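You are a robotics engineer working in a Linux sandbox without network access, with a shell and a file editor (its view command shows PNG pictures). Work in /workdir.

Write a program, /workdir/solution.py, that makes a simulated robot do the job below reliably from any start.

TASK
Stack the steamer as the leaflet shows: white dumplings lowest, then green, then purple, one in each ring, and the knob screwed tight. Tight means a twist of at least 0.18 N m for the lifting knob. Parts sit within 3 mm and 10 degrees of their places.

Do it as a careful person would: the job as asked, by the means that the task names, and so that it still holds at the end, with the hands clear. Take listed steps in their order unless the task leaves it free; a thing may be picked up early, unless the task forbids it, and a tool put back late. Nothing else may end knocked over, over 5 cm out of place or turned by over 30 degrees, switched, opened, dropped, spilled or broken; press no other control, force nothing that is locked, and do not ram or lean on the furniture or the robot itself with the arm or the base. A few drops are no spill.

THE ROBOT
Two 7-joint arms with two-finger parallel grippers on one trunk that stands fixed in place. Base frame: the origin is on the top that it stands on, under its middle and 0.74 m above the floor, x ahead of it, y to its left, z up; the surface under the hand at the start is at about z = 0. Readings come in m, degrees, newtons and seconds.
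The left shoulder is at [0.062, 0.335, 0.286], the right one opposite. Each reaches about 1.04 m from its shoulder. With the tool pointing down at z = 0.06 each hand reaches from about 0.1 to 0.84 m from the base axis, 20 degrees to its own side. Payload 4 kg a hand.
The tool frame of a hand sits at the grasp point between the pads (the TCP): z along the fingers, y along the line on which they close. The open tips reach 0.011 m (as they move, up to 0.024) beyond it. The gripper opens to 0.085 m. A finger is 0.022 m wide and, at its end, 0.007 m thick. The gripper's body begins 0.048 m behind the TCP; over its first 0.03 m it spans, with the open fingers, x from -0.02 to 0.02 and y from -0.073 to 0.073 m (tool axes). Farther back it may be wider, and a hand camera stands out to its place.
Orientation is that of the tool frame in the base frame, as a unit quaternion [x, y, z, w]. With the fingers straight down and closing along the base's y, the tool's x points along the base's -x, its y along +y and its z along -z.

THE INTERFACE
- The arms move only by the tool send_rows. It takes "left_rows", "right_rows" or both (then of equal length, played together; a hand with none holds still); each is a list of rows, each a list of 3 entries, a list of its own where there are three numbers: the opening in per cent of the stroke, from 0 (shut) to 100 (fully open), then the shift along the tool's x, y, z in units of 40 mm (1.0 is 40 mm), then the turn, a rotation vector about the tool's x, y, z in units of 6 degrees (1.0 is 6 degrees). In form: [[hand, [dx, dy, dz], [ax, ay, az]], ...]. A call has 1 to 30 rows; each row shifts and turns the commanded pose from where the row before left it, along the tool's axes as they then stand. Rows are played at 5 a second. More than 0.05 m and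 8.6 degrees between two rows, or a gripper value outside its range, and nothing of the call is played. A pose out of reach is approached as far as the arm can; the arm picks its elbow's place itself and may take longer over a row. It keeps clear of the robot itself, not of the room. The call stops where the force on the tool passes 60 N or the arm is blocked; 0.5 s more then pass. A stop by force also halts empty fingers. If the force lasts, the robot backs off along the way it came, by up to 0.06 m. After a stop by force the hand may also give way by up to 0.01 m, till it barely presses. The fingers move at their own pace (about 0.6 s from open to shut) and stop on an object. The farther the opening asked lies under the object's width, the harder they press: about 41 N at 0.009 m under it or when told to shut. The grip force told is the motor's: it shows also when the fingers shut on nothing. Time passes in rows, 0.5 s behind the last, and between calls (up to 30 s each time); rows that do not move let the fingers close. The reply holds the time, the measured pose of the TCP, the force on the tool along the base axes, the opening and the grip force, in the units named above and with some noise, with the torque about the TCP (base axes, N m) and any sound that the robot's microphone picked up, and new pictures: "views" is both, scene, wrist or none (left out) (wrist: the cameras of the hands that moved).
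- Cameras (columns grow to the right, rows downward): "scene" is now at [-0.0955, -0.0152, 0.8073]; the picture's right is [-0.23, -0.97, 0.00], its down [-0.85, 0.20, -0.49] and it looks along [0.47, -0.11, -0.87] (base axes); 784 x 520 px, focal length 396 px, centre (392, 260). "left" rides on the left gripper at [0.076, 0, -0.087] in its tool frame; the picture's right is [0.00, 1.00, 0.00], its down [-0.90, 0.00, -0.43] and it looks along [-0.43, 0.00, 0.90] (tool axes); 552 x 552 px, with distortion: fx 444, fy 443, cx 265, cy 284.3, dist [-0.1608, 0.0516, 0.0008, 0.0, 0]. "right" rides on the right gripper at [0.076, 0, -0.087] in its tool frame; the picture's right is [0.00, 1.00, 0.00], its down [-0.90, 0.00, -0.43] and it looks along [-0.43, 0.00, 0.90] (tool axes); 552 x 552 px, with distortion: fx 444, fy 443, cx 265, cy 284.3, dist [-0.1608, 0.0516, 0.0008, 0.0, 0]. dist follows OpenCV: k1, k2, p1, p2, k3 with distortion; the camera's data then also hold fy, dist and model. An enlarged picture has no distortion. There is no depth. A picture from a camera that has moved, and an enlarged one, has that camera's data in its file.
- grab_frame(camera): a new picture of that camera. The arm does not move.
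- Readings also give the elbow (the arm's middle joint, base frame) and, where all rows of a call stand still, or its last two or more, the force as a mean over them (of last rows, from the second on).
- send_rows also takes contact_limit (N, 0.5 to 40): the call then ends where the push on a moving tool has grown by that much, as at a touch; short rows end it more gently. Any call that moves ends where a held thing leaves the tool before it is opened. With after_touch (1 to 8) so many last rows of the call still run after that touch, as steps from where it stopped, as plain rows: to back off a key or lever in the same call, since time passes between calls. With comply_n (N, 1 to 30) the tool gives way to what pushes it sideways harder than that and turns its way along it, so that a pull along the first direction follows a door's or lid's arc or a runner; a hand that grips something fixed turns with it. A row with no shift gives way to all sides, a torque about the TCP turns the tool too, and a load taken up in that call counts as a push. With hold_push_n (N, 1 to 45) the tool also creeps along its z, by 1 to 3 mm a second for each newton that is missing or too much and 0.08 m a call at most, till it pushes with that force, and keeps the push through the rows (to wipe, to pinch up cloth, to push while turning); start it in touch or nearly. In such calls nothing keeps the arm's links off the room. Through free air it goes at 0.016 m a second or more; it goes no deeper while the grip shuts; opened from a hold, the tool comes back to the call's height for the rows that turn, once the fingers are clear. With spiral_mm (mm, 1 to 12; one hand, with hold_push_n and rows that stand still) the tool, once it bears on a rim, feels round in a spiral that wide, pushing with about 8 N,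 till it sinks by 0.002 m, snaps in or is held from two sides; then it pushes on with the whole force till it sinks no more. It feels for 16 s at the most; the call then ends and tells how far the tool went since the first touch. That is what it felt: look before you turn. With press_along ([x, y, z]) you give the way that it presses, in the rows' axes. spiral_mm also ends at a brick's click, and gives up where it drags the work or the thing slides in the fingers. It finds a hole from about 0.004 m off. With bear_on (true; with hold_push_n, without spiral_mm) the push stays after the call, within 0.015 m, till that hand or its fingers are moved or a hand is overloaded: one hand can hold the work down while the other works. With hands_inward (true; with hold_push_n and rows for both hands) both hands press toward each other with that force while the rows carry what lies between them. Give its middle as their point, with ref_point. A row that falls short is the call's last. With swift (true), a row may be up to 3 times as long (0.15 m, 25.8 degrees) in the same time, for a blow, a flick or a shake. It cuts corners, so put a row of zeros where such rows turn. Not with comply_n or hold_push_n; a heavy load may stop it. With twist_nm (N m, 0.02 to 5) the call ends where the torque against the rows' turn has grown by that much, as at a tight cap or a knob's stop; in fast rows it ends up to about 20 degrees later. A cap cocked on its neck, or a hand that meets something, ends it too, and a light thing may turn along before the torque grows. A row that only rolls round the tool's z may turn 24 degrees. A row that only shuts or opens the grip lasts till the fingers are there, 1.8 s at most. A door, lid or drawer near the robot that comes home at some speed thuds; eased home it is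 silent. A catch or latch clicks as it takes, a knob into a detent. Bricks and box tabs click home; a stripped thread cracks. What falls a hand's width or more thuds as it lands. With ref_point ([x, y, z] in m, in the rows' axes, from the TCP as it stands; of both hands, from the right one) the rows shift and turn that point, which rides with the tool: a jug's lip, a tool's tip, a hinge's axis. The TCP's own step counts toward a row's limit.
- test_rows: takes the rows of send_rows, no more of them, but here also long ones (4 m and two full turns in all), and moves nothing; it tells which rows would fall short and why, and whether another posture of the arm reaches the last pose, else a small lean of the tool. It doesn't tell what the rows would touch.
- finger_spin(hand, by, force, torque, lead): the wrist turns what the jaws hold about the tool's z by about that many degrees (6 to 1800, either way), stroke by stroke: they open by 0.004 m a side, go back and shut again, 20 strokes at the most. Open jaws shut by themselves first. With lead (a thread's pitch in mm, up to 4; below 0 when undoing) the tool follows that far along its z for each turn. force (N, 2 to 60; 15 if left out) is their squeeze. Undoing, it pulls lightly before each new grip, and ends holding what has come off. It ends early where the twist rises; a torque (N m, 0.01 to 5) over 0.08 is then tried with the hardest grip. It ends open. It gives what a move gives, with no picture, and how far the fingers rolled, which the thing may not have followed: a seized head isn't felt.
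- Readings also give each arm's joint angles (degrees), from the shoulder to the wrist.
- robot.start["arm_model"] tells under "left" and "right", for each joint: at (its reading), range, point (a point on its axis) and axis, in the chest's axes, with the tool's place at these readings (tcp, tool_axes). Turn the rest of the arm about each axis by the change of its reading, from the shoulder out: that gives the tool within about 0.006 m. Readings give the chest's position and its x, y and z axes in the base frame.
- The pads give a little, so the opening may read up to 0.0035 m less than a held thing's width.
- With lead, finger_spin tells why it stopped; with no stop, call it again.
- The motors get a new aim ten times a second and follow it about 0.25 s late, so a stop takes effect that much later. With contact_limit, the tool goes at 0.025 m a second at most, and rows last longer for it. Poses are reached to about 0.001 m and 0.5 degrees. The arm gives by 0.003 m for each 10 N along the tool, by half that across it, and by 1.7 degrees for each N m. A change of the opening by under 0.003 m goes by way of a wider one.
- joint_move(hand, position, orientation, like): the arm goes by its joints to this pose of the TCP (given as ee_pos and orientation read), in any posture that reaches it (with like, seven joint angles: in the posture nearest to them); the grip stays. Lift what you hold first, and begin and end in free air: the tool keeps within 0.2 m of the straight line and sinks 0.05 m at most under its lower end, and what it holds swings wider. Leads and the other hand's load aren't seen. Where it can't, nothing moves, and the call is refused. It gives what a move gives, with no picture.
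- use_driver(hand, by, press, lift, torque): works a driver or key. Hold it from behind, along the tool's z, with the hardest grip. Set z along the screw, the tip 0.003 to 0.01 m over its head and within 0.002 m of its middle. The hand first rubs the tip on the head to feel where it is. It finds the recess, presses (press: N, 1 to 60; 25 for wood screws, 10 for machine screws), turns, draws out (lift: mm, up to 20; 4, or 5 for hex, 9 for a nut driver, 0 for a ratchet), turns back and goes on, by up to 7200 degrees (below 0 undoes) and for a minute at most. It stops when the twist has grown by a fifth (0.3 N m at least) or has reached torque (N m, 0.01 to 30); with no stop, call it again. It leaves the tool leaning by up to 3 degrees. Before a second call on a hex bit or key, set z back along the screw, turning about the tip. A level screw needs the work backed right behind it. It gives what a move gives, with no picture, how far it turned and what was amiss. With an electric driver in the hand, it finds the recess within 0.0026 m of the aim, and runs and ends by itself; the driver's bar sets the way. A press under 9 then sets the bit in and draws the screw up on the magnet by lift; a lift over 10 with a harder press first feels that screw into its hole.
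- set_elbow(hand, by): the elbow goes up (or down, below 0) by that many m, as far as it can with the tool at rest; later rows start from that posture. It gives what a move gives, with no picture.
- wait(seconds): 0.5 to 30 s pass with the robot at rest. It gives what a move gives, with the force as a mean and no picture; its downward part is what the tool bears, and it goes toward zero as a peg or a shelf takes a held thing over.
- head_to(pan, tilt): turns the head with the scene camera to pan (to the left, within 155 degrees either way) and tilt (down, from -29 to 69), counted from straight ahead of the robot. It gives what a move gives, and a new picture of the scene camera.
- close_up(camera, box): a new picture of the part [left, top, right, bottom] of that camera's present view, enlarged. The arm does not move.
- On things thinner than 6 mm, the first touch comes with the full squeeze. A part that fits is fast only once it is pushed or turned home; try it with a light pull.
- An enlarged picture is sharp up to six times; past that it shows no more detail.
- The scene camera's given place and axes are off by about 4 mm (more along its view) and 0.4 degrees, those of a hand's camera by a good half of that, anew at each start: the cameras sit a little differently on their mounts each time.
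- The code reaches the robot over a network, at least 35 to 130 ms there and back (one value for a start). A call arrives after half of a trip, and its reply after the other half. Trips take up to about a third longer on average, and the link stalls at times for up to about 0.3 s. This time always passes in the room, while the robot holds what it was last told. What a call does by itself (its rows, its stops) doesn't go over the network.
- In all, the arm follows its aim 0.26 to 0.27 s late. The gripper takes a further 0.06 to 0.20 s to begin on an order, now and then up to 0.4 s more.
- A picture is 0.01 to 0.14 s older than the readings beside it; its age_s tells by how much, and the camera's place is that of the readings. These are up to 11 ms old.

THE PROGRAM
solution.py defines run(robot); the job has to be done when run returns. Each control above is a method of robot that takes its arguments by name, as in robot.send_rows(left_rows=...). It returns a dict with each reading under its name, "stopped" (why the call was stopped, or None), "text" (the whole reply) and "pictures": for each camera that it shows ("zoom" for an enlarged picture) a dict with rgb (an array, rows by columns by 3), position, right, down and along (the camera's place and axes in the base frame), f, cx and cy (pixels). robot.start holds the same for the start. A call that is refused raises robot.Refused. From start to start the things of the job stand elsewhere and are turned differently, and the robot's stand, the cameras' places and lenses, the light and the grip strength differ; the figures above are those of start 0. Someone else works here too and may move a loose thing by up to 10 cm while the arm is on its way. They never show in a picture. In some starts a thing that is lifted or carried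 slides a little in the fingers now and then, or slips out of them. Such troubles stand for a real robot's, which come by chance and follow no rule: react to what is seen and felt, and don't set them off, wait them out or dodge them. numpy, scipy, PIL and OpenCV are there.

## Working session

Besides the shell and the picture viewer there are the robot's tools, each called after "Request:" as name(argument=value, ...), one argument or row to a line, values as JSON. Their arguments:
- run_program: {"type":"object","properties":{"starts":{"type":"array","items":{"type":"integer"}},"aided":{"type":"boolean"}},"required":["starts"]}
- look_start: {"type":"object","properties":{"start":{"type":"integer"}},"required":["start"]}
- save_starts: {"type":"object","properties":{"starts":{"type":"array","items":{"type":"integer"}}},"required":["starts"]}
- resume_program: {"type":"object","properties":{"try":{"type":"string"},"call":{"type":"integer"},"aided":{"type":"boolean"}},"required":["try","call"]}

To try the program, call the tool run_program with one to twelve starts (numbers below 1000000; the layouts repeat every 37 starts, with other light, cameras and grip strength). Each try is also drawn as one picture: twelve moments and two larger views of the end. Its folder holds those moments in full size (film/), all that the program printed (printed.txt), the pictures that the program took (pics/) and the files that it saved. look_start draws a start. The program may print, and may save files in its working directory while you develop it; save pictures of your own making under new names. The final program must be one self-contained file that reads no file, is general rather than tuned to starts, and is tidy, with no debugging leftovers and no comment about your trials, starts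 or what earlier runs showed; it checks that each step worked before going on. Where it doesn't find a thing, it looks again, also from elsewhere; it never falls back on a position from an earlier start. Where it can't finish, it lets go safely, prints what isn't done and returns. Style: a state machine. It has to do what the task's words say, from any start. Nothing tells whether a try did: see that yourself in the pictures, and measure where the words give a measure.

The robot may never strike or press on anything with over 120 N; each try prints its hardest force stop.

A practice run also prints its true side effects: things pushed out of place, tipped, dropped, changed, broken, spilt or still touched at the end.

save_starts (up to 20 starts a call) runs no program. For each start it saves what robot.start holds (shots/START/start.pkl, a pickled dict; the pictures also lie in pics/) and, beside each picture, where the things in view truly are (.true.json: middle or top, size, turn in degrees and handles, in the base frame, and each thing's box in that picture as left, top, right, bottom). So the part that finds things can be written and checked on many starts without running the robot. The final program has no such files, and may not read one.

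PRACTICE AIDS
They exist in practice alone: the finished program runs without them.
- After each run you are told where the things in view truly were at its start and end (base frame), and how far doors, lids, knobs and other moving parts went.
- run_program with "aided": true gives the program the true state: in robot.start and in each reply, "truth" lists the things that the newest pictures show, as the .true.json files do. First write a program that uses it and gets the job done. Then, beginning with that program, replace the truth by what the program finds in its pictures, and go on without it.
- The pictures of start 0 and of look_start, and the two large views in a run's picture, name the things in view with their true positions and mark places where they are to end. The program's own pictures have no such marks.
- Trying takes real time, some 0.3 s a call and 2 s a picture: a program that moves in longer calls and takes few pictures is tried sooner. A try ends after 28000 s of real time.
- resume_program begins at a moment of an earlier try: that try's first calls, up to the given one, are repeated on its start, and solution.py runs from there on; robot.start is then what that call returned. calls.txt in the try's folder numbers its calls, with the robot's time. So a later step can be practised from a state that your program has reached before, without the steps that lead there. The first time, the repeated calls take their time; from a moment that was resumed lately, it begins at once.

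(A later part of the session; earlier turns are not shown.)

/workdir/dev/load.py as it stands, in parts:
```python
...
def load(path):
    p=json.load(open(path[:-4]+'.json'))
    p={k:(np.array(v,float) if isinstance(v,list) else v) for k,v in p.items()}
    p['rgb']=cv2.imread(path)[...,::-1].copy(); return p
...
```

```bash
cd /workdir; ls shots | tr '\n' ' '; echo; ls runs | tr '\n' ' '; echo; cat tmp/t12.py; cat tmp/t11.py; cat tmp/t5.py; cat montage.py
```

```text
0 1 10 11 12 13 14 15 16 17 18 19 2 3 4 5 6 7 8 9 
002_start0 003_start0 004_start12 005_start12 006_start12 007_start12 008_start7 009_start10 009_start12 009_start14 010_start0 011_start0 012_start0 012_start12 013_start0 014_start0 014_start12 014_start3 014_start5 015_start12 016_start12 017_start12 018_start12 019_start12 020_start0 020_start12 020_start3 020_start5 020_start7 020_start9 021_start1 021_start10 021_start11 021_start13 021_start2 021_start4 021_start6 021_start8 
# cue statistics for true parts in hand views and scene zooms
exec(open('dev/load.py').read())
KN={'spacer sleeve':SLEEVE,'white dumpling':WHITE,'green dumpling':GREEN,'purple dumpling':PURPLE,'lifting knob':KNOB}
rows=[]
for run,s in eval(sys.argv[1]):
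    r=Run(run,s)
    for c in r.calls:
        if c<r.states[0] or c not in r.meta or not r.meta[c][2]: continue
        if 'scene' in r.files[c]: continue
        v=r.view(c,True); cam=r.camera(c)
        for t in r.truth(c):
            k=KN.get(t['name'])
            if k not in (SLEEVE,WHITE) or t['foot_top_z'][0]>0.006: continue
            at=np.array([*t['centre'][:2],t['foot_top_z'][0]]); d=np.linalg.norm(v.position-at)
            if cam!='scene' and d>0.42: continue
            if v.sample(v.clear,circle_round(at+0.015*UP,k.radius)).mean()<0.6: continue
            b,fit,iv=fit_outline(v,k,at,span=0.009); face,around=colour_shares(v,k,b)
            row=dict(run=run,s=s,c=c,cam=cam,k=k.name,d=d,fit=fit,iv=iv,face=face,around=around,err=1000*float(apart(b,at)))
            if k is SLEEVE:
                b2,f2,iv2=fit_outline(v,BORE,at,span=0.009); row.update(bfit=f2,biv=iv2,berr=1000*float(apart(b2,at)))
            else:
                rim,_=outline(v,k,b,UP,36); px=v.project(rim); fp=np.vstack([px.mean(0)+q*(px-px.mean(0)) for q in (0.3,0.55,0.8)])
                row.update(tone=np.median(lookup(v.tone,fp),0))
            rows.append(row)
pickle.dump(rows,open(sys.argv[2],'wb'))
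exec(open('dev/load.py').read())
import re
def inspects(r):
    log=open(r.d+'/printed.txt').read().split('\n'); pick=''
    for i,l in enumerate(log):
        if l.strip().startswith('pick'): pick=l.split()[2]
        m=re.match(r'\[.*\] #(\d+) inspect',l)
        if m:
            nxt=next(int(re.match(r'\[.*\] #(\d+)',k).group(1)) for k in log[i+1:] if k.startswith('['))
            yield pick,nxt
if __name__=='__main__':
  for run,s in eval(sys.argv[1]):
    r=Run(run,s); out=[]
    for pick,nxt in inspects(r):
        if nxt not in r.files or nxt not in r.states: continue
        j=r.job(nxt); b=j.bench; T=[t for t in r.truth(nxt) if 'stand' in t['name']]
        if not T: continue
        cam=r.camera(nxt); h=j.body.hands[HANDS.index(cam)]
        e=(b.stand.at[:2]-T[0]['centre'][:2])*1000; az=h.pose[3]; a=heading(az)[:2]
        out.append('%d%s%d:%.1f,%.1f'%(nxt,cam[0],az,e@a,e@[-a[1],a[0]]))
    print(run,s,*out); print('   ',j.body.mounts['left']*1000,j.body.mounts['right']*1000)
exec(open('/workdir/dev/load.py').read())
class Fake:
    class Refused(Exception): pass
    def __init__(s,st): s.start=st
def setq(job,hand,q):
    tcp,tool=(p[0] for p in hand.arm.forward(q[None])[:2]); r=job.body.readings=dict(job.body.readings)
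    r[hand.name+'_joint angles']=np.degrees(q); r[hand.name+'_ee_pos']=tcp; r[hand.name+'_orientation']=Rotation.from_matrix(tool).as_quat(); hand.aim_at(tcp,tool)
def setup(s):
    st=pickle.load(open(f'shots/{s}/start.pkl','rb')); T=json.load(open(f'shots/{s}/pics/000_scene.true.json'))['things']
    job=Job(Fake(st)); body=job.body
    v=body.view('scene',st['pictures']['scene']); body.tints['scene']=wood_tint(v,level_grid(np.array([0.35,0,0]),0.35,0.005).reshape(-1,3)); v=body.view('scene',v.picture)
    b=job.bench=Bench(TableMap([v]).room())
    for t in T:
        k={'steamer stand':STAND,'steaming plate':PLATE,'spacer sleeve':SLEEVE,'white dumpling':WHITE,'green dumpling':GREEN,'purple dumpling':PURPLE}[t['name']]
        th=Thing(k,np.array([*t['centre'][:2],t['foot_top_z'][0]]),t['yaw'])
        if k is STAND: b.stand=th
        else: b.loose.append(th)
    b.take_in(body.view('scene',v.picture,b.blinds()),np.array([0.35,0,0]),0.85,sure=False)
    furniture=Obstacles(boxes=b.room.furniture())
    for hand in body.hands:
        hand.rest=max([hand.arm.rest_posture(o) for o in (30,20,10,0,-10)],key=lambda j:min(furniture.gap(hand.arm.spheres(j,STROKE)[None,:-13])[0],0.05))
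        hand.calibrated=True
    return job
if __name__=='__main__':
  for s in map(int,sys.argv[1:]):
    job=setup(s); b=job.bench; out=[]; t0=time.time()
    for h in job.body.hands:
        r=job.planner(h,other_at_rest=False).routes(h.joints,h.pose,h.arm.pose_at(h.rest)[None],(TRAVEL_HEIGHT,0.35),h.opening)
        out.append('park%s:%s'%(h.name[0],'%.0f'%r[0].cost if r else 'NONE')); setq(job,h,h.rest); h.parked=True
    while b.steps_left():
        kind,tier=job.step
        def put(at=None):
            b.stacked.append(Thing(kind,(b.free_rings()[0] if at is None else at) if kind in DUMPLINGS else b.stand.at+seat_height(kind,tier)*UP,b.stand.yaw))
        if not b.of_kind(kind): put(); continue
        t=time.time()
        try:
            things=list(b.loose)
            if job.choose() is not State.APPROACH: b.loose=things; raise CannotFinish
        except CannotFinish as e:
            out.append(f'\n  FAIL {kind.name} {[t.at.round(3) for t in b.of_kind(kind)]}\n'); b.loose.remove(b.of_kind(kind)[0]); put(); continue
        p=job.pick; h=p.hand; o=job.body.other(h); setq(job,o,o.rest); o.parked=True; h.parked=False
        setq(job,h,p.route.joints); g=p.route.legs[-1][-1]; hold=usual_hold(kind,g[4],g[3]-p.thing.yaw); b.loose.remove(p.thing)
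        c=job.plan_carry(job.planner(h),h.joints,g,hold,p.aside); setq(job,h,c.joints); at=hold.place(c.legs[3][-1])
        out.append('%s%s%s%.0f(%.0fs)'%(kind.name[:2],h.name[0].upper(),'*'*p.aside+'^'*p.from_rest,p.cost,time.time()-t))
        if p.aside: b.loose.append(Thing(kind,at,c.legs[3][-1][3]-hold.turn))
        else:
            put(at)
            goals=looking_at(b.stand.at+ROD_TOP*UP,AZIMUTHS,CAMERA_LEAN,0.15)
            r=job.planner(h).routes(h.joints,h.pose,goals,(0.0,TRAVEL_HEIGHT,0.33),STROKE)
            if r: setq(job,h,r[0].joints); out[-1]+='i%.0f'%r[0].cost
            else: out[-1]+='iNONE'
    print(s,' '.join(out),'total %.0fs'%(time.time()-t0),flush=True)
import sys, cv2, numpy as np
def montage(files, out, cols=2, scale=1.0, labels=None):
    ims=[cv2.imread(f) if isinstance(f,str) else f for f in files]
    ims=[cv2.resize(i,None,fx=scale,fy=scale,interpolation=cv2.INTER_AREA if scale<1 else cv2.INTER_CUBIC) for i in ims]
    h=max(i.shape[0] for i in ims); w=max(i.shape[1] for i in ims)
    rows=(len(ims)+cols-1)//cols
    M=np.zeros((rows*h,cols*w,3),np.uint8)
    for k,i in enumerate(ims):
        r,c=divmod(k,cols); M[r*h:r*h+i.shape[0],c*w:c*w+i.shape[1]]=i
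        lab = labels[k] if labels else (files[k][-28:] if isinstance(files[k],str) else str(k))
        cv2.putText(M,lab,(c*w+4,r*h+14),0,0.45,(0,0,255),1)
    cv2.imwrite(out,M)
if __name__=='__main__':
    montage(sys.argv[4:],sys.argv[1],int(sys.argv[2]),float(sys.argv[3]))
```

View /workdir/start0/pics/000_scene.png

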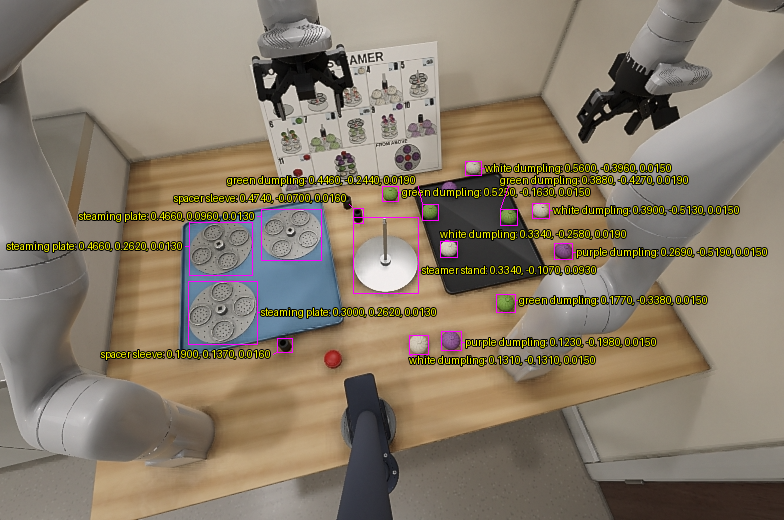

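```bash
cd /workdir; grep -n -A42 "#210 carry" runs/021_start11/printed.txt | cut -c1-220; echo; for f in runs/02[01]_*/printed.txt; do awk '/thread_on/{p=1;next} /^\[/{p=0} p' $f | grep -E "TOUCH|felt" | cut -c1-170 | sed -E 's/ +/ /g' | awk '/TOUCH/{print}' | sed -E 's/.*\] F/F/; s/op.*//' ; done | head -80
```

```text
135:[ 342.9] #210 carry 
136-[ 347.2] #213 thread_on 
137-   c 216 send_rows left [0.3607, -0.216, 0.2224] F [0.4, -0.4, -0.2] M [-0.02, -0.01, 0.02] op 0.0217 39.8  {'hardest press of base, trunk or arm so far': '43 N', 'stops so far': 1} 
138-   c 217 send_rows left [0.3603, -0.2163, 0.2141] F [-0.6, -0.5, -0.4] M [0.01, -0.04, -0.02] op 0.0217 39.7  {'hardest press of base, trunk or arm so far': '43 N', 'stops so far': 1} 
139-    felt None off [-0.083  -0.6124]
140-   c 219 send_rows left [0.3603, -0.2162, 0.2064] F [0.6, 0.2, -0.3] M [-0.01, 0.02, 0.02] op 0.0217 39.5 stopped in row 5 (left hand): TOUCH {'hardest press of base, trunk or arm so far': '43 N', 'stops so far': 1} 
141-    felt 126.6 off [-0.083  -0.5124]
142-   c 221 send_rows left [0.3616, -0.2147, 0.2024] F [0.9, 1.3, 0.2] M [0.03, -0.06, 0.01] op 0.0217 39.8 stopped in row 4 (left hand): TOUCH {'hardest press of base, trunk or arm so far': '43 N', 'stops so far': 1} 
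143-    felt 122.6 off [1.217  0.9876]
144-   c 223 send_rows left [0.3597, -0.2158, 0.203] F [0.3, 0.2, -0.3] M [0.01, -0.03, -0.02] op 0.0209 39.9 stopped in row 3 (left hand): TOUCH {'hardest press of base, trunk or arm so far': '43 N', 'stops so far': 1} 
145-    felt 123.2 off [-0.0713 -0.5484]
146-   c 225 send_rows left [0.361, -0.216, 0.2013] F [0.0, 1.4, 0.0] M [0.03, -0.04, -0.03] op 0.0209 40.0 stopped in row 4 (left hand): TOUCH {'hardest press of base, trunk or arm so far': '43 N', 'stops so far': 1} 
147-    felt 121.5 off [0.0372 0.1652]
148-   c 227 send_rows left [0.3603, -0.2138, 0.1836] F [1.5, 1.9, -3.3] M [0.01, 0.0, 0.03] op 0.021 39.7 stopped in row 6 (left hand): TOUCH {'hardest press of base, trunk or arm so far': '43 N', 'stops so far': 1} 
149-    felt 103.8 off [1.1694 1.0593]
150-   c 229 send_rows left [0.3616, -0.2181, 0.1832] F [1.8, 2.2, -2.3] M [0.04, -0.02, 0.04] op 0.021 40.1 stopped in row 4 (left hand): TOUCH {'hardest press of base, trunk or arm so far': '43 N', 'stops so far': 1} 
151-    felt 103.4 off [ 0.0921 -1.4179]
152-[ 374.6] #230 carry 
153-[ 378.8] #233 put_aside 
154-   c 234 send_rows left [0.2791, 0.0033, 0.0448] F [0.4, -0.2, 0.1] M [0.01, -0.03, 0.04] op 0.021 39.9  {'hardest press of base, trunk or arm so far': '43 N', 'stops so far': 1} 
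155-   c 235 send_rows left [0.2793, 0.0032, 0.0398] F [-1.5, 0.1, 0.9] M [0.0, -0.01, -0.01] op 0.021 40.0 stopped in row 6 (left hand): TOUCH {'hardest press of base, trunk or arm so far': '43 N', 'stops so far': 1} 
156-    felt 1.0 off [-0.0204 -0.067 ]
157-[ 385.0] #237 choose 
158-    pick left sleeve [ 0.3258 -0.0714  0.004 ] grip [-120.   50.] cost 1.7   cpu 0.2
159-[ 385.0] #237 approach 
160-    sight 240 True [ 0.3262 -0.072   0.004 ] d [ 0.3983 -0.6439] ('spacer s', [0.326, -0.072, 0.02], 178.0, 0)
161-[ 387.1] #240 grasp 
162-    sight 242 True [ 0.3261 -0.072   0.004 ] d [-0.1744  0.0374] ('spacer s', [0.326, -0.072, 0.02], 178.0, 0)
163-   c 244 send_rows left [0.3329, -0.0627, 0.0393] F [-0.9, -0.1, -0.4] M [-0.02, 0.0, -0.01] op 0.0379 0.0  {'hardest press of base, trunk or arm so far': '43 N', 'stops so far': 1} 
164-[ 392.9] #245 carry 
165-[ 397.2] #248 thread_on 
166-   c 251 send_rows left [0.3618, -0.2147, 0.2221] F [0.1, 0.2, -0.9] M [-0.01, 0.0, 0.03] op 0.021 39.5  {'hardest press of base, trunk or arm so far': '43 N', 'stops so far': 1} 
167-   c 252 send_rows left [0.3614, -0.2153, 0.2154] F [1.1, 0.2, -0.1] M [-0.01, -0.04, 0.03] op 0.021 39.7  {'hardest press of base, trunk or arm so far': '43 N', 'stops so far': 1} 
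168-    felt None off [ 0.415  -0.3975]
169-   c 254 send_rows left [0.3603, -0.2149, 0.2065] F [0.5, 0.2, 0.6] M [0.04, -0.01, 0.03] op 0.021 40.4 stopped in row 5 (left hand): TOUCH {'hardest press of base, trunk or arm so far': '43 N', 'stops so far': 1} 
170-    felt 126.1 off [-0.685   0.0025]
171-   c 256 send_rows left [0.3627, -0.2145, 0.2015] F [0.7, 0.8, -0.2] M [0.04, -0.05, 0.03] op 0.021 39.5 stopped in row 4 (left hand): TOUCH {'hardest press of base, trunk or arm so far': '43 N', 'stops so far': 1} 
172-    felt 121.1 off [1.715  0.4025]
173-   c 258 send_rows left [0.361, -0.2142, 0.2031] F [1.9, 2.5, 2.4] M [0.1, -0.05, -0.01] op 0.0205 39.6 stopped in row 3 (left hand): TOUCH {'hardest press of base, trunk or arm so far': '43 N', 'stops so far': 1} 
174-    felt 122.7 off [0.683  0.2264]
175-   c 260 send_rows left [0.3626, -0.2151, 0.203] F [0.7, 2.4, 1.8] M [0.12, -0.05, 0.01] op 0.0205 39.7 stopped in row 4 (left hand): TOUCH {'hardest press of base, trunk or arm so far': '43 N', 'stops so far': 1} 
176-    felt 122.6 off [0.9819 0.324 ]
177-   c 262 send_rows left [0.3598, -0.2141, 0.2024] F [1.1, 2.0, 2.0] M [0.1, -0.03, 0.02] op 0.0205 39.6 stopped in row 4 (left hand): TOUCH {'hardest press of base, trunk or arm so far': '43 N', 'stops so far': 1} 

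F [-2.5, -1.1, 1.1] M [-0.02, 0.05, -0.03] 
F [-0.4, -0.4, 1.4] M [-0.02, 0.0, -0.03] 
F [-0.3, -0.3, 0.2] M [0.0, -0.01, -0.03] 
F [0.9, 0.2, 1.2] M [-0.01, 0.04, -0.01] 
F [-0.2, -0.7, 1.3] M [-0.02, -0.02, -0.04] 
F [-0.4, -1.1, 1.7] M [0.02, 0.01, -0.02] 
F [0.3, 0.4, 0.6] M [0.0, -0.02, 0.01] 
F [0.4, 0.0, 1.8] M [-0.04, 0.0, -0.03] 
F [0.0, 0.4, 1.0] M [0.01, 0.01, 0.0] 
F [-0.1, 0.4, 1.2] M [0.0, 0.04, -0.04] 
F [-0.9, 0.1, 0.8] M [-0.04, -0.01, -0.01] 
F [-0.1, 0.0, 1.8] M [-0.03, -0.01, -0.01] 
F [0.1, 0.2, 1.4] M [0.0, -0.01, -0.01] 
F [0.3, 0.7, -0.3] M [-0.02, -0.01, 0.0] 
F [0.5, 0.2, 0.3] M [0.0, -0.01, -0.01] 
F [0.7, -0.2, 1.0] M [0.02, 0.03, 0.0] 
F [-1.3, 0.4, 1.6] M [0.0, 0.04, 0.0] 
F [0.3, -1.1, 1.2] M [-0.03, -0.04, 0.0] 
F [-0.7, 0.0, 1.5] M [0.01, 0.02, 0.0] 
F [0.2, -0.6, 1.3] M [0.0, -0.01, -0.01] 
F [0.2, -0.7, 0.9] M [0.04, -0.02, -0.02] 
F [-0.3, 0.3, 0.9] M [0.04, 0.01, -0.02] 
F [-0.6, 0.0, 1.2] M [0.01, 0.02, -0.01] 
F [0.7, -0.4, 0.7] M [0.01, -0.02, -0.01] 
F [1.2, 0.8, 1.0] M [0.01, 0.04, -0.01] 
F [0.5, 0.4, 0.0] M [-0.01, 0.0, -0.01] 
F [-0.6, 0.5, 0.7] M [0.02, 0.04, -0.02] 
F [0.8, 1.0, 1.2] M [-0.05, 0.0, 0.02] 
F [0.5, -0.1, 0.8] M [0.0, -0.01, -0.02] 
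F [0.6, 0.7, 0.4] M [-0.01, 0.04, -0.02] 
F [0.9, -0.5, 0.9] M [0.01, 0.03, 0.01] 
F [0.1, -0.9, 1.0] M [0.02, -0.01, -0.03] 
F [-0.1, -1.9, 1.0] M [0.0, -0.03, -0.02] 
F [-0.4, 0.1, 0.4] M [0.0, -0.01, -0.03] 
F [-1.1, -0.2, 1.0] M [-0.01, 0.02, -0.01] 
F [-1.5, 0.8, 1.5] M [-0.04, 0.06, 0.0] 
F [-0.7, -1.2, 1.0] M [-0.01, 0.0, 0.01] 
F [-0.9, 0.5, -0.1] M [0.01, 0.04, -0.01] 
F [1.0, -0.3, 0.7] M [0.0, -0.02, 0.03] 
F [-0.4, 0.8, -0.1] M [0.0, 0.02, -0.02] 
F [-0.1, 0.1, 0.9] M [-0.01, 0.01, -0.02] 
F [0.7, 1.4, 0.6] M [-0.01, 0.0, 0.03] 
F [-0.8, -0.3, 1.4] M [-0.01, -0.01, 0.01] 
F [0.8, 0.8, -0.1] M [0.01, -0.02, -0.03] 
F [0.2, 2.6, 0.8] M [0.07, 0.02, 0.04] 
F [0.7, 0.9, 1.6] M [0.0, 0.01, -0.01] 
F [-1.6, 0.7, 0.6] M [-0.04, 0.0, -0.02] 
F [0.5, -0.7, 0.8] M [-0.03, 0.0, 0.01] 
F [-0.7, -0.8, 0.7] M [0.03, -0.01, 0.01] 
F [0.0, 0.4, 0.6] M [-0.02, 0.0, -0.01] 
F [-0.2, 0.5, -0.1] M [0.03, -0.01, -0.02] 
F [-0.4, -0.2, 0.3] M [0.0, 0.02, 0.02] 
F [-0.7, 2.6, 0.9] M [0.1, 0.02, -0.03] 
F [-1.1, 2.9, 1.1] M [0.12, 0.01, 0.0] 
F [-1.3, 3.7, 0.0] M [0.15, 0.02, -0.05] 
F [-3.3, 2.5, 1.2] M [0.08, 0.07, -0.02] 
F [-0.2, 0.6, 0.9] M [0.04, 0.06, 0.0] 
F [1.3, 0.3, 0.7] M [0.0, -0.02, 0.01] 
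F [0.8, 0.2, 1.7] M [0.06, 0.03, 0.0] 
F [1.0, 0.7, 1.2] M [0.0, 0.01, -0.02] 
F [-0.2, 0.3, 1.0] M [-0.01, 0.02, 0.01] 
F [-0.1, 0.4, 0.7] M [-0.02, 0.01, 0.0] 
F [-0.5, -0.2, 0.4] M [0.0, 0.02, -0.02] 
F [0.7, -1.6, 0.2] M [0.02, 0.01, 0.01] 
F [0.5, 0.6, 1.2] M [0.0, -0.03, -0.03] 
F [-1.2, -0.2, 0.3] M [-0.01, 0.01, 0.0] 
F [0.1, 0.3, 0.3] M [0.05, -0.01, 0.0] 
F [0.5, 0.4, 1.0] M [0.03, 0.04, 0.0] 
F [0.2, -0.1, 0.5] M [0.01, -0.01, -0.01] 
F [-0.2, 0.5, 0.3] M [0.02, -0.04, -0.01] 
F [-0.8, 2.9, 2.5] M [0.02, -0.04, -0.02] 
F [-2.1, 1.7, 2.5] M [0.0, -0.01, 0.04] 
F [-3.0, 1.7, 1.3] M [-0.02, 0.02, -0.05] 
F [-1.4, 1.2, 1.1] M [0.02, 0.02, -0.01] 
F [-0.8, 1.4, 0.8] M [0.03, -0.02, -0.02] 
F [-2.5, 2.5, 0.6] M [0.02, -0.02, 0.01] 
F [0.1, 0.3, 0.4] M [-0.03, 0.01, -0.01] 
F [0.0, -0.2, -0.1] M [0.01, -0.07, -0.01] 
F [-0.3, -0.1, 0.7] M [-0.01, 0.02, 0.0] 
F [-0.1, -1.1, 0.0] M [-0.01, 0.02, -0.02] 
```

```bash
cd /workdir; grep -h "^   T" runs/02[01]_*/printed.txt | cut -c1-260; echo; grep -c OUT runs/02[01]_*/printed.txt; echo; sed -n 1,40p runs/021_start1/printed.txt | cut -c1-200; echo; sed -n 1,22p runs/021_start13/printed.txt | cut -c1-200
```

```text
runs/020_start0/printed.txt:0
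runs/020_start12/printed.txt:0
runs/020_start3/printed.txt:1
runs/020_start5/printed.txt:0
runs/020_start7/printed.txt:0
runs/020_start9/printed.txt:0
runs/021_start1/printed.txt:8
runs/021_start10/printed.txt:0
runs/021_start11/printed.txt:4
runs/021_start13/printed.txt:0
runs/021_start2/printed.txt:0
runs/021_start4/printed.txt:0
runs/021_start6/printed.txt:0
runs/021_start8/printed.txt:0

[   0.0] #0 look_round 
[  19.3] #8 find_stand 
    stand [ 0.343  -0.2256  0.    ] 0.0 {'plate': 3, 'white ': 0, 'green ': 0, 'purple': 0, 'sleeve': 0, 'knob': 0}
[  22.8] #16 calibrate 
    mounts [ 0.0002  0.0012  0.0039 -0.0029  0.0005  0.001 ] [0. 0. 0. 0. 0. 0.]
[  34.8] #23 measure_rod 
    stand [ 0.348  -0.2224  0.    ] -0.8 [('steamer ', [0.348, -0.222, 0.093], -91.0, 0)]
[  42.4] #28 take_stock 
    stand [ 0.348  -0.2224  0.    ] -0.8 {'plate': 3, 'white ': 2, 'green ': 3, 'purple': 4, 'sleeve': 3, 'knob': 1}
    mount [ 0.0015  0.0057  0.0046  0.0138 -0.0002  0.0015] room 0.799 0.51 -0.792 [ 0.6438 -0.204   0.1369] 2
[  42.4] #28 choose 
    pick left plate [0.4659 0.1621 0.004 ] grip [-114.841   50.   ] cost 4.6 rest  cpu 1.4
[  42.4] #28 approach 
   c 33 send_rows left [0.4795, 0.2127, 0.1613] F [-1.0, 0.2, -0.1] M [0.0, 0.01, 0.0] op 0.0312 0.0 stopped in row 15 (left hand): the arm was blocked {'the left forearm leant on something, up to 25 
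[  61.2] #33 recover stopped in row 15 (left hand): the arm was blocked; the commanded pose is now the measured one
[  61.2] #33 inspect 
[  64.3] #35 measure_rod 
    stand [ 0.3478 -0.2222  0.    ] -0.8 [('steamer ', [0.348, -0.222, 0.093], -91.0, 0)]
[  66.1] #40 choose 
    pick left plate [ 0.4663 -0.0041  0.004 ] grip [-91.8046  50.    ] cost 2.5   cpu 0.2
[  66.1] #40 approach 
    sight 43 True [ 0.4659 -0.0045  0.004 ] d [-0.3913 -0.4387] ('steaming', [0.466, -0.004, 0.013], -35.0, 0)
[  70.2] #43 grasp 
    sight 45 True [ 0.4659 -0.0045  0.004 ] d [-0.0171  0.0083] ('steaming', [0.466, -0.004, 0.013], -35.0, 0)
   c 49 send_rows left [0.4659, 0.0031, 0.0318] F [0.4, -0.3, -0.5] M [0.02, -0.01, 0.04] op 0.0303 0.0  {'stops so far': 1} 
[  77.6] #50 carry 
[  82.5] #53 thread_on 
    held 54 True [ 0.4793  0.252  -0.0595] tilt -0.0 turn -0.0
   c 58 send_rows left [0.3545, -0.2182, 0.2143] F [0.5, 0.4, -1.4] M [0.0, 0.02, -0.01] op 0.022 22.4  {'stops so far': 1} 
   c 59 send_rows left [0.3545, -0.2186, 0.2077] F [0.4, -0.7, -2.5] M [0.0, -0.01, -0.03] op 0.022 22.2  {'stops so far': 1} 
    felt None off [-0.1902 -0.3719]
   c 61 send_rows left [0.3547, -0.2179, 0.0614] F [0.0, -0.2, -1.5] M [0.03, -0.03, -0.01] op 0.022 22.9  {'stops so far': 1} 
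   c 62 send_rows left [0.3546, -0.2189, 0.0597] F [0.0, 0.0, -1.9] M [0.0, -0.01, -0.02] op 0.022 23.2  {'stops so far': 1} 
   c 63 send_rows left [0.3545, -0.2182, 0.0558] F [-0.4, 0.0, 0.0] M [0.0, 0.03, 0.02] op 0.022 22.8 stopped in row 8 (left hand): TOUCH {'stops so far': 1} 
    felt 0.2 off [-0.1902  0.0281]
[ 101.4] #65 inspect 
    stacked 1 stand [ 0.3479 -0.222   0.    ] -0.8 offs [] loose on it []
[ 103.2] #67 choose 
[ 103.2] #67 calibrate 
   c 74 send_rows right [0.3943, -0.1408, 0.2946] F [0.0, 0.1, -0.1] M [-0.04, -0.04, -0.02] op 0.0853 0.1  {'stops so far': 1} OUT

[   0.0] #0 look_round 
[  19.9] #8 find_stand 
[  23.5] #16 find_stand 
    stand [0.3144 0.1579 0.    ] 0.0 {'plate': 3, 'white ': 0, 'green ': 0, 'purple': 0, 'sleeve': 0, 'knob': 0}
[  28.0] #24 calibrate 
    mounts [ 0.0005 -0.0008  0.0025  0.0018  0.0022  0.0002] [0. 0. 0. 0. 0. 0.]
[  50.7] #32 measure_rod 
    stand [0.2863 0.1222 0.    ] 0.0 [('steamer ', [0.286, 0.122, 0.093], -90.0, 0)]
[  54.1] #34 measure_rod 
    stand [0.2859 0.1223 0.    ] 0.4 [('steamer ', [0.286, 0.122, 0.093], -90.0, 0)]
[  56.7] #39 take_stock 
    stand [0.2859 0.1223 0.    ] 0.4 {'plate': 3, 'white ': 4, 'green ': 4, 'purple': 4, 'sleeve': 3, 'knob': 1}
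    mount [0. 0. 0. 0. 0. 0.] room 0.775 0.768 -0.453 [0.6288 0.162  0.1369] 2
[  56.7] #39 choose 
    pick left plate [0.4159 0.3461 0.004 ] grip [-80.018  50.   ] cost 2.0   cpu 0.1
[  56.7] #39 approach 
    sight 42 True [0.4158 0.3455 0.004 ] d [-0.0763 -0.5776] ('steaming', [0.416, 0.346, 0.013], -35.0, 0)
[  62.8] #42 grasp 
    sight 44 True [0.4161 0.3453 0.004 ] d [ 0.2599 -0.1359] ('steaming', [0.416, 0.346, 0.013], -35.0, 0)
   c 47 send_rows left [0.4141, 0.3538, 0.0332] F [-1.0, 0.3, 0.1] M [-0.01, 0.0, -0.01] op 0.0308 0.0  {} 
[  69.8] #48 carry 
[  74.8] #51 thread_on 
```

```bash
cd /workdir; cat > tmp/t13.py <<'EOF'
import pickle,numpy as np
R=pickle.load(open('tmp/r1.pkl','rb'))+pickle.load(open('tmp/r2.pkl','rb'))
S=[r for r in R if r['k']=='sleeve']
for name,sel in (('scene',lambda r:r['cam']=='scene'),('near',lambda r:r['cam']!='scene' and r['d']<0.17),('mid',lambda r:r['cam']!='scene' and 0.17<=r['d']<0.28),('far',lambda r:r['cam']!='scene' and r['d']>=0.28)):
    A=[r for r in S if sel(r)]; print(name,len(A))
    for k in ('fit','bfit','err','berr','face','around'): print('   ',k,np.percentile([r[k] for r in A],[0,5,25,50,75,95,100]).round(2))
print([ (r['run'],r['s'],r['c'],round(r['d'],2),round(r['fit'],2),round(r['bfit'],2),round(r['err'],1),round(r['berr'],1)) for r in S if r['d']<0.28 and (r['fit']<0.65 or r['bfit']<0.75 or r['err']>2 or r['berr']>2)])
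EOF
python tmp/t13.py
```

```text
scene 23
    fit [0.61 0.64 0.96 0.99 1.   1.   1.  ]
    bfit [0.96 0.97 0.98 1.   1.   1.   1.  ]
    err [0.28 0.43 0.88 1.54 2.05 6.19 6.61]
    berr [0.14 0.2  0.54 1.23 1.74 2.61 4.48]
    face [0.79 0.81 0.99 1.   1.   1.   1.  ]
    around [0. 0. 0. 0. 0. 1. 1.]
near 3
    fit [0.87 0.88 0.9  0.93 0.94 0.96 0.96]
    bfit [0.71 0.73 0.83 0.95 0.97 0.98 0.99]
    err [0.15 0.22 0.49 0.82 0.86 0.89 0.9 ]
    berr [0.79 0.79 0.81 0.83 1.24 1.57 1.65]
    face [0.96 0.96 0.98 1.   1.   1.   1.  ]
    around [0.   0.   0.   0.   0.03 0.05 0.06]
mid 93
    fit [0.3  0.75 0.88 0.92 0.95 0.99 0.99]
    bfit [0.38 0.48 0.85 0.94 0.99 1.   1.  ]
    err [0.05 0.14 0.36 0.54 0.85 1.9  6.46]
    berr [ 0.13  0.24  0.51  0.7   1.22  6.33 12.98]
    face [0.54 0.73 0.9  0.99 1.   1.   1.  ]
    around [0.   0.   0.   0.01 0.09 0.21 1.  ]
far 226
    fit [0.18 0.54 0.97 0.98 0.99 1.   1.  ]
    bfit [0.22 0.41 0.96 0.99 1.   1.   1.  ]
    err [ 0.07  0.52  0.88  1.19  1.73  5.66 15.14]
    berr [ 0.02  0.24  0.72  1.05  1.55  9.74 16.1 ]
    face [0.01 0.85 0.98 1.   1.   1.   1.  ]
    around [0.   0.   0.   0.   0.   0.11 1.  ]
[(21, 2, 105, np.float64(0.27), np.float32(0.71), np.float32(0.78), 3.1, 1.1), (21, 4, 174, np.float64(0.18), np.float32(0.87), np.float32(0.73), 1.0, 0.9), (21, 4, 248, np.float64(0.21), np.float32(0.96), np.float32(0.97), 2.6, 2.8), (21, 6, 89, np.float64(0.26), np.float32(0.9), np.float32(1.0), 2.1, 1.9), (21, 6, 91, np.float64(0.21), np.float32(0.88), np.float32(0.42), 1.4, 9.3), (21, 6, 91, np.float64(0.22), np.float32(0.96), np.float32(0.98), 0.9, 2.1), (21, 6, 323, np.float64(0.23), np.float32(0.99), np.float32(0.51), 0.5, 1.4), (21, 8, 99, np.float64(0.28), np.float32(0.92), np.float32(0.89), 6.5, 1.2), (21,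 8, 172, np.float64(0.18), np.float32(0.93), np.float32(0.53), 0.5, 4.7), (21, 8, 466, np.float64(0.24), np.float32(0.3), np.float32(0.97), 5.5, 0.4), (21, 11, 275, np.float64(0.23), np.float32(0.92), np.float32(0.49), 0.2, 5.1), (21, 11, 277, np.float64(0.18), np.float32(0.91), np.float32(0.45), 0.2, 8.5), (21, 11, 313, np.float64(0.24), np.float32(0.91), np.float32(0.48), 0.8, 4.9), (21, 11, 315, np.float64(0.18), np.float32(0.9), np.float32(0.44), 0.7, 8.6), (21, 11, 464, np.float64(0.24), np.float32(0.91), np.float32(0.53), 0.3, 13.0), (21, 11, 466, np.float64(0.18), np.float32(0.89), np.float32(0.38), 0.5, 8.2), (21, 13, 188, np.float64(0.18), np.float32(0.96), np.float32(0.74), 0.1, 0.4), (20, 0, 43, np.float64(0.26), np.float32(0.97), np.float32(0.99), 1.8, 2.3), (20, 5, 175, np.float64(0.19), np.float32(0.8), np.float32(0.65), 0.3, 0.6), (20, 7, 174, np.float64(0.18), np.float32(0.8), np.float32(0.48), 0.1, 0.4), (20, 12, 220, np.float64(0.13), np.float32(0.93), np.float32(0.71), 0.9, 0.8)]
```

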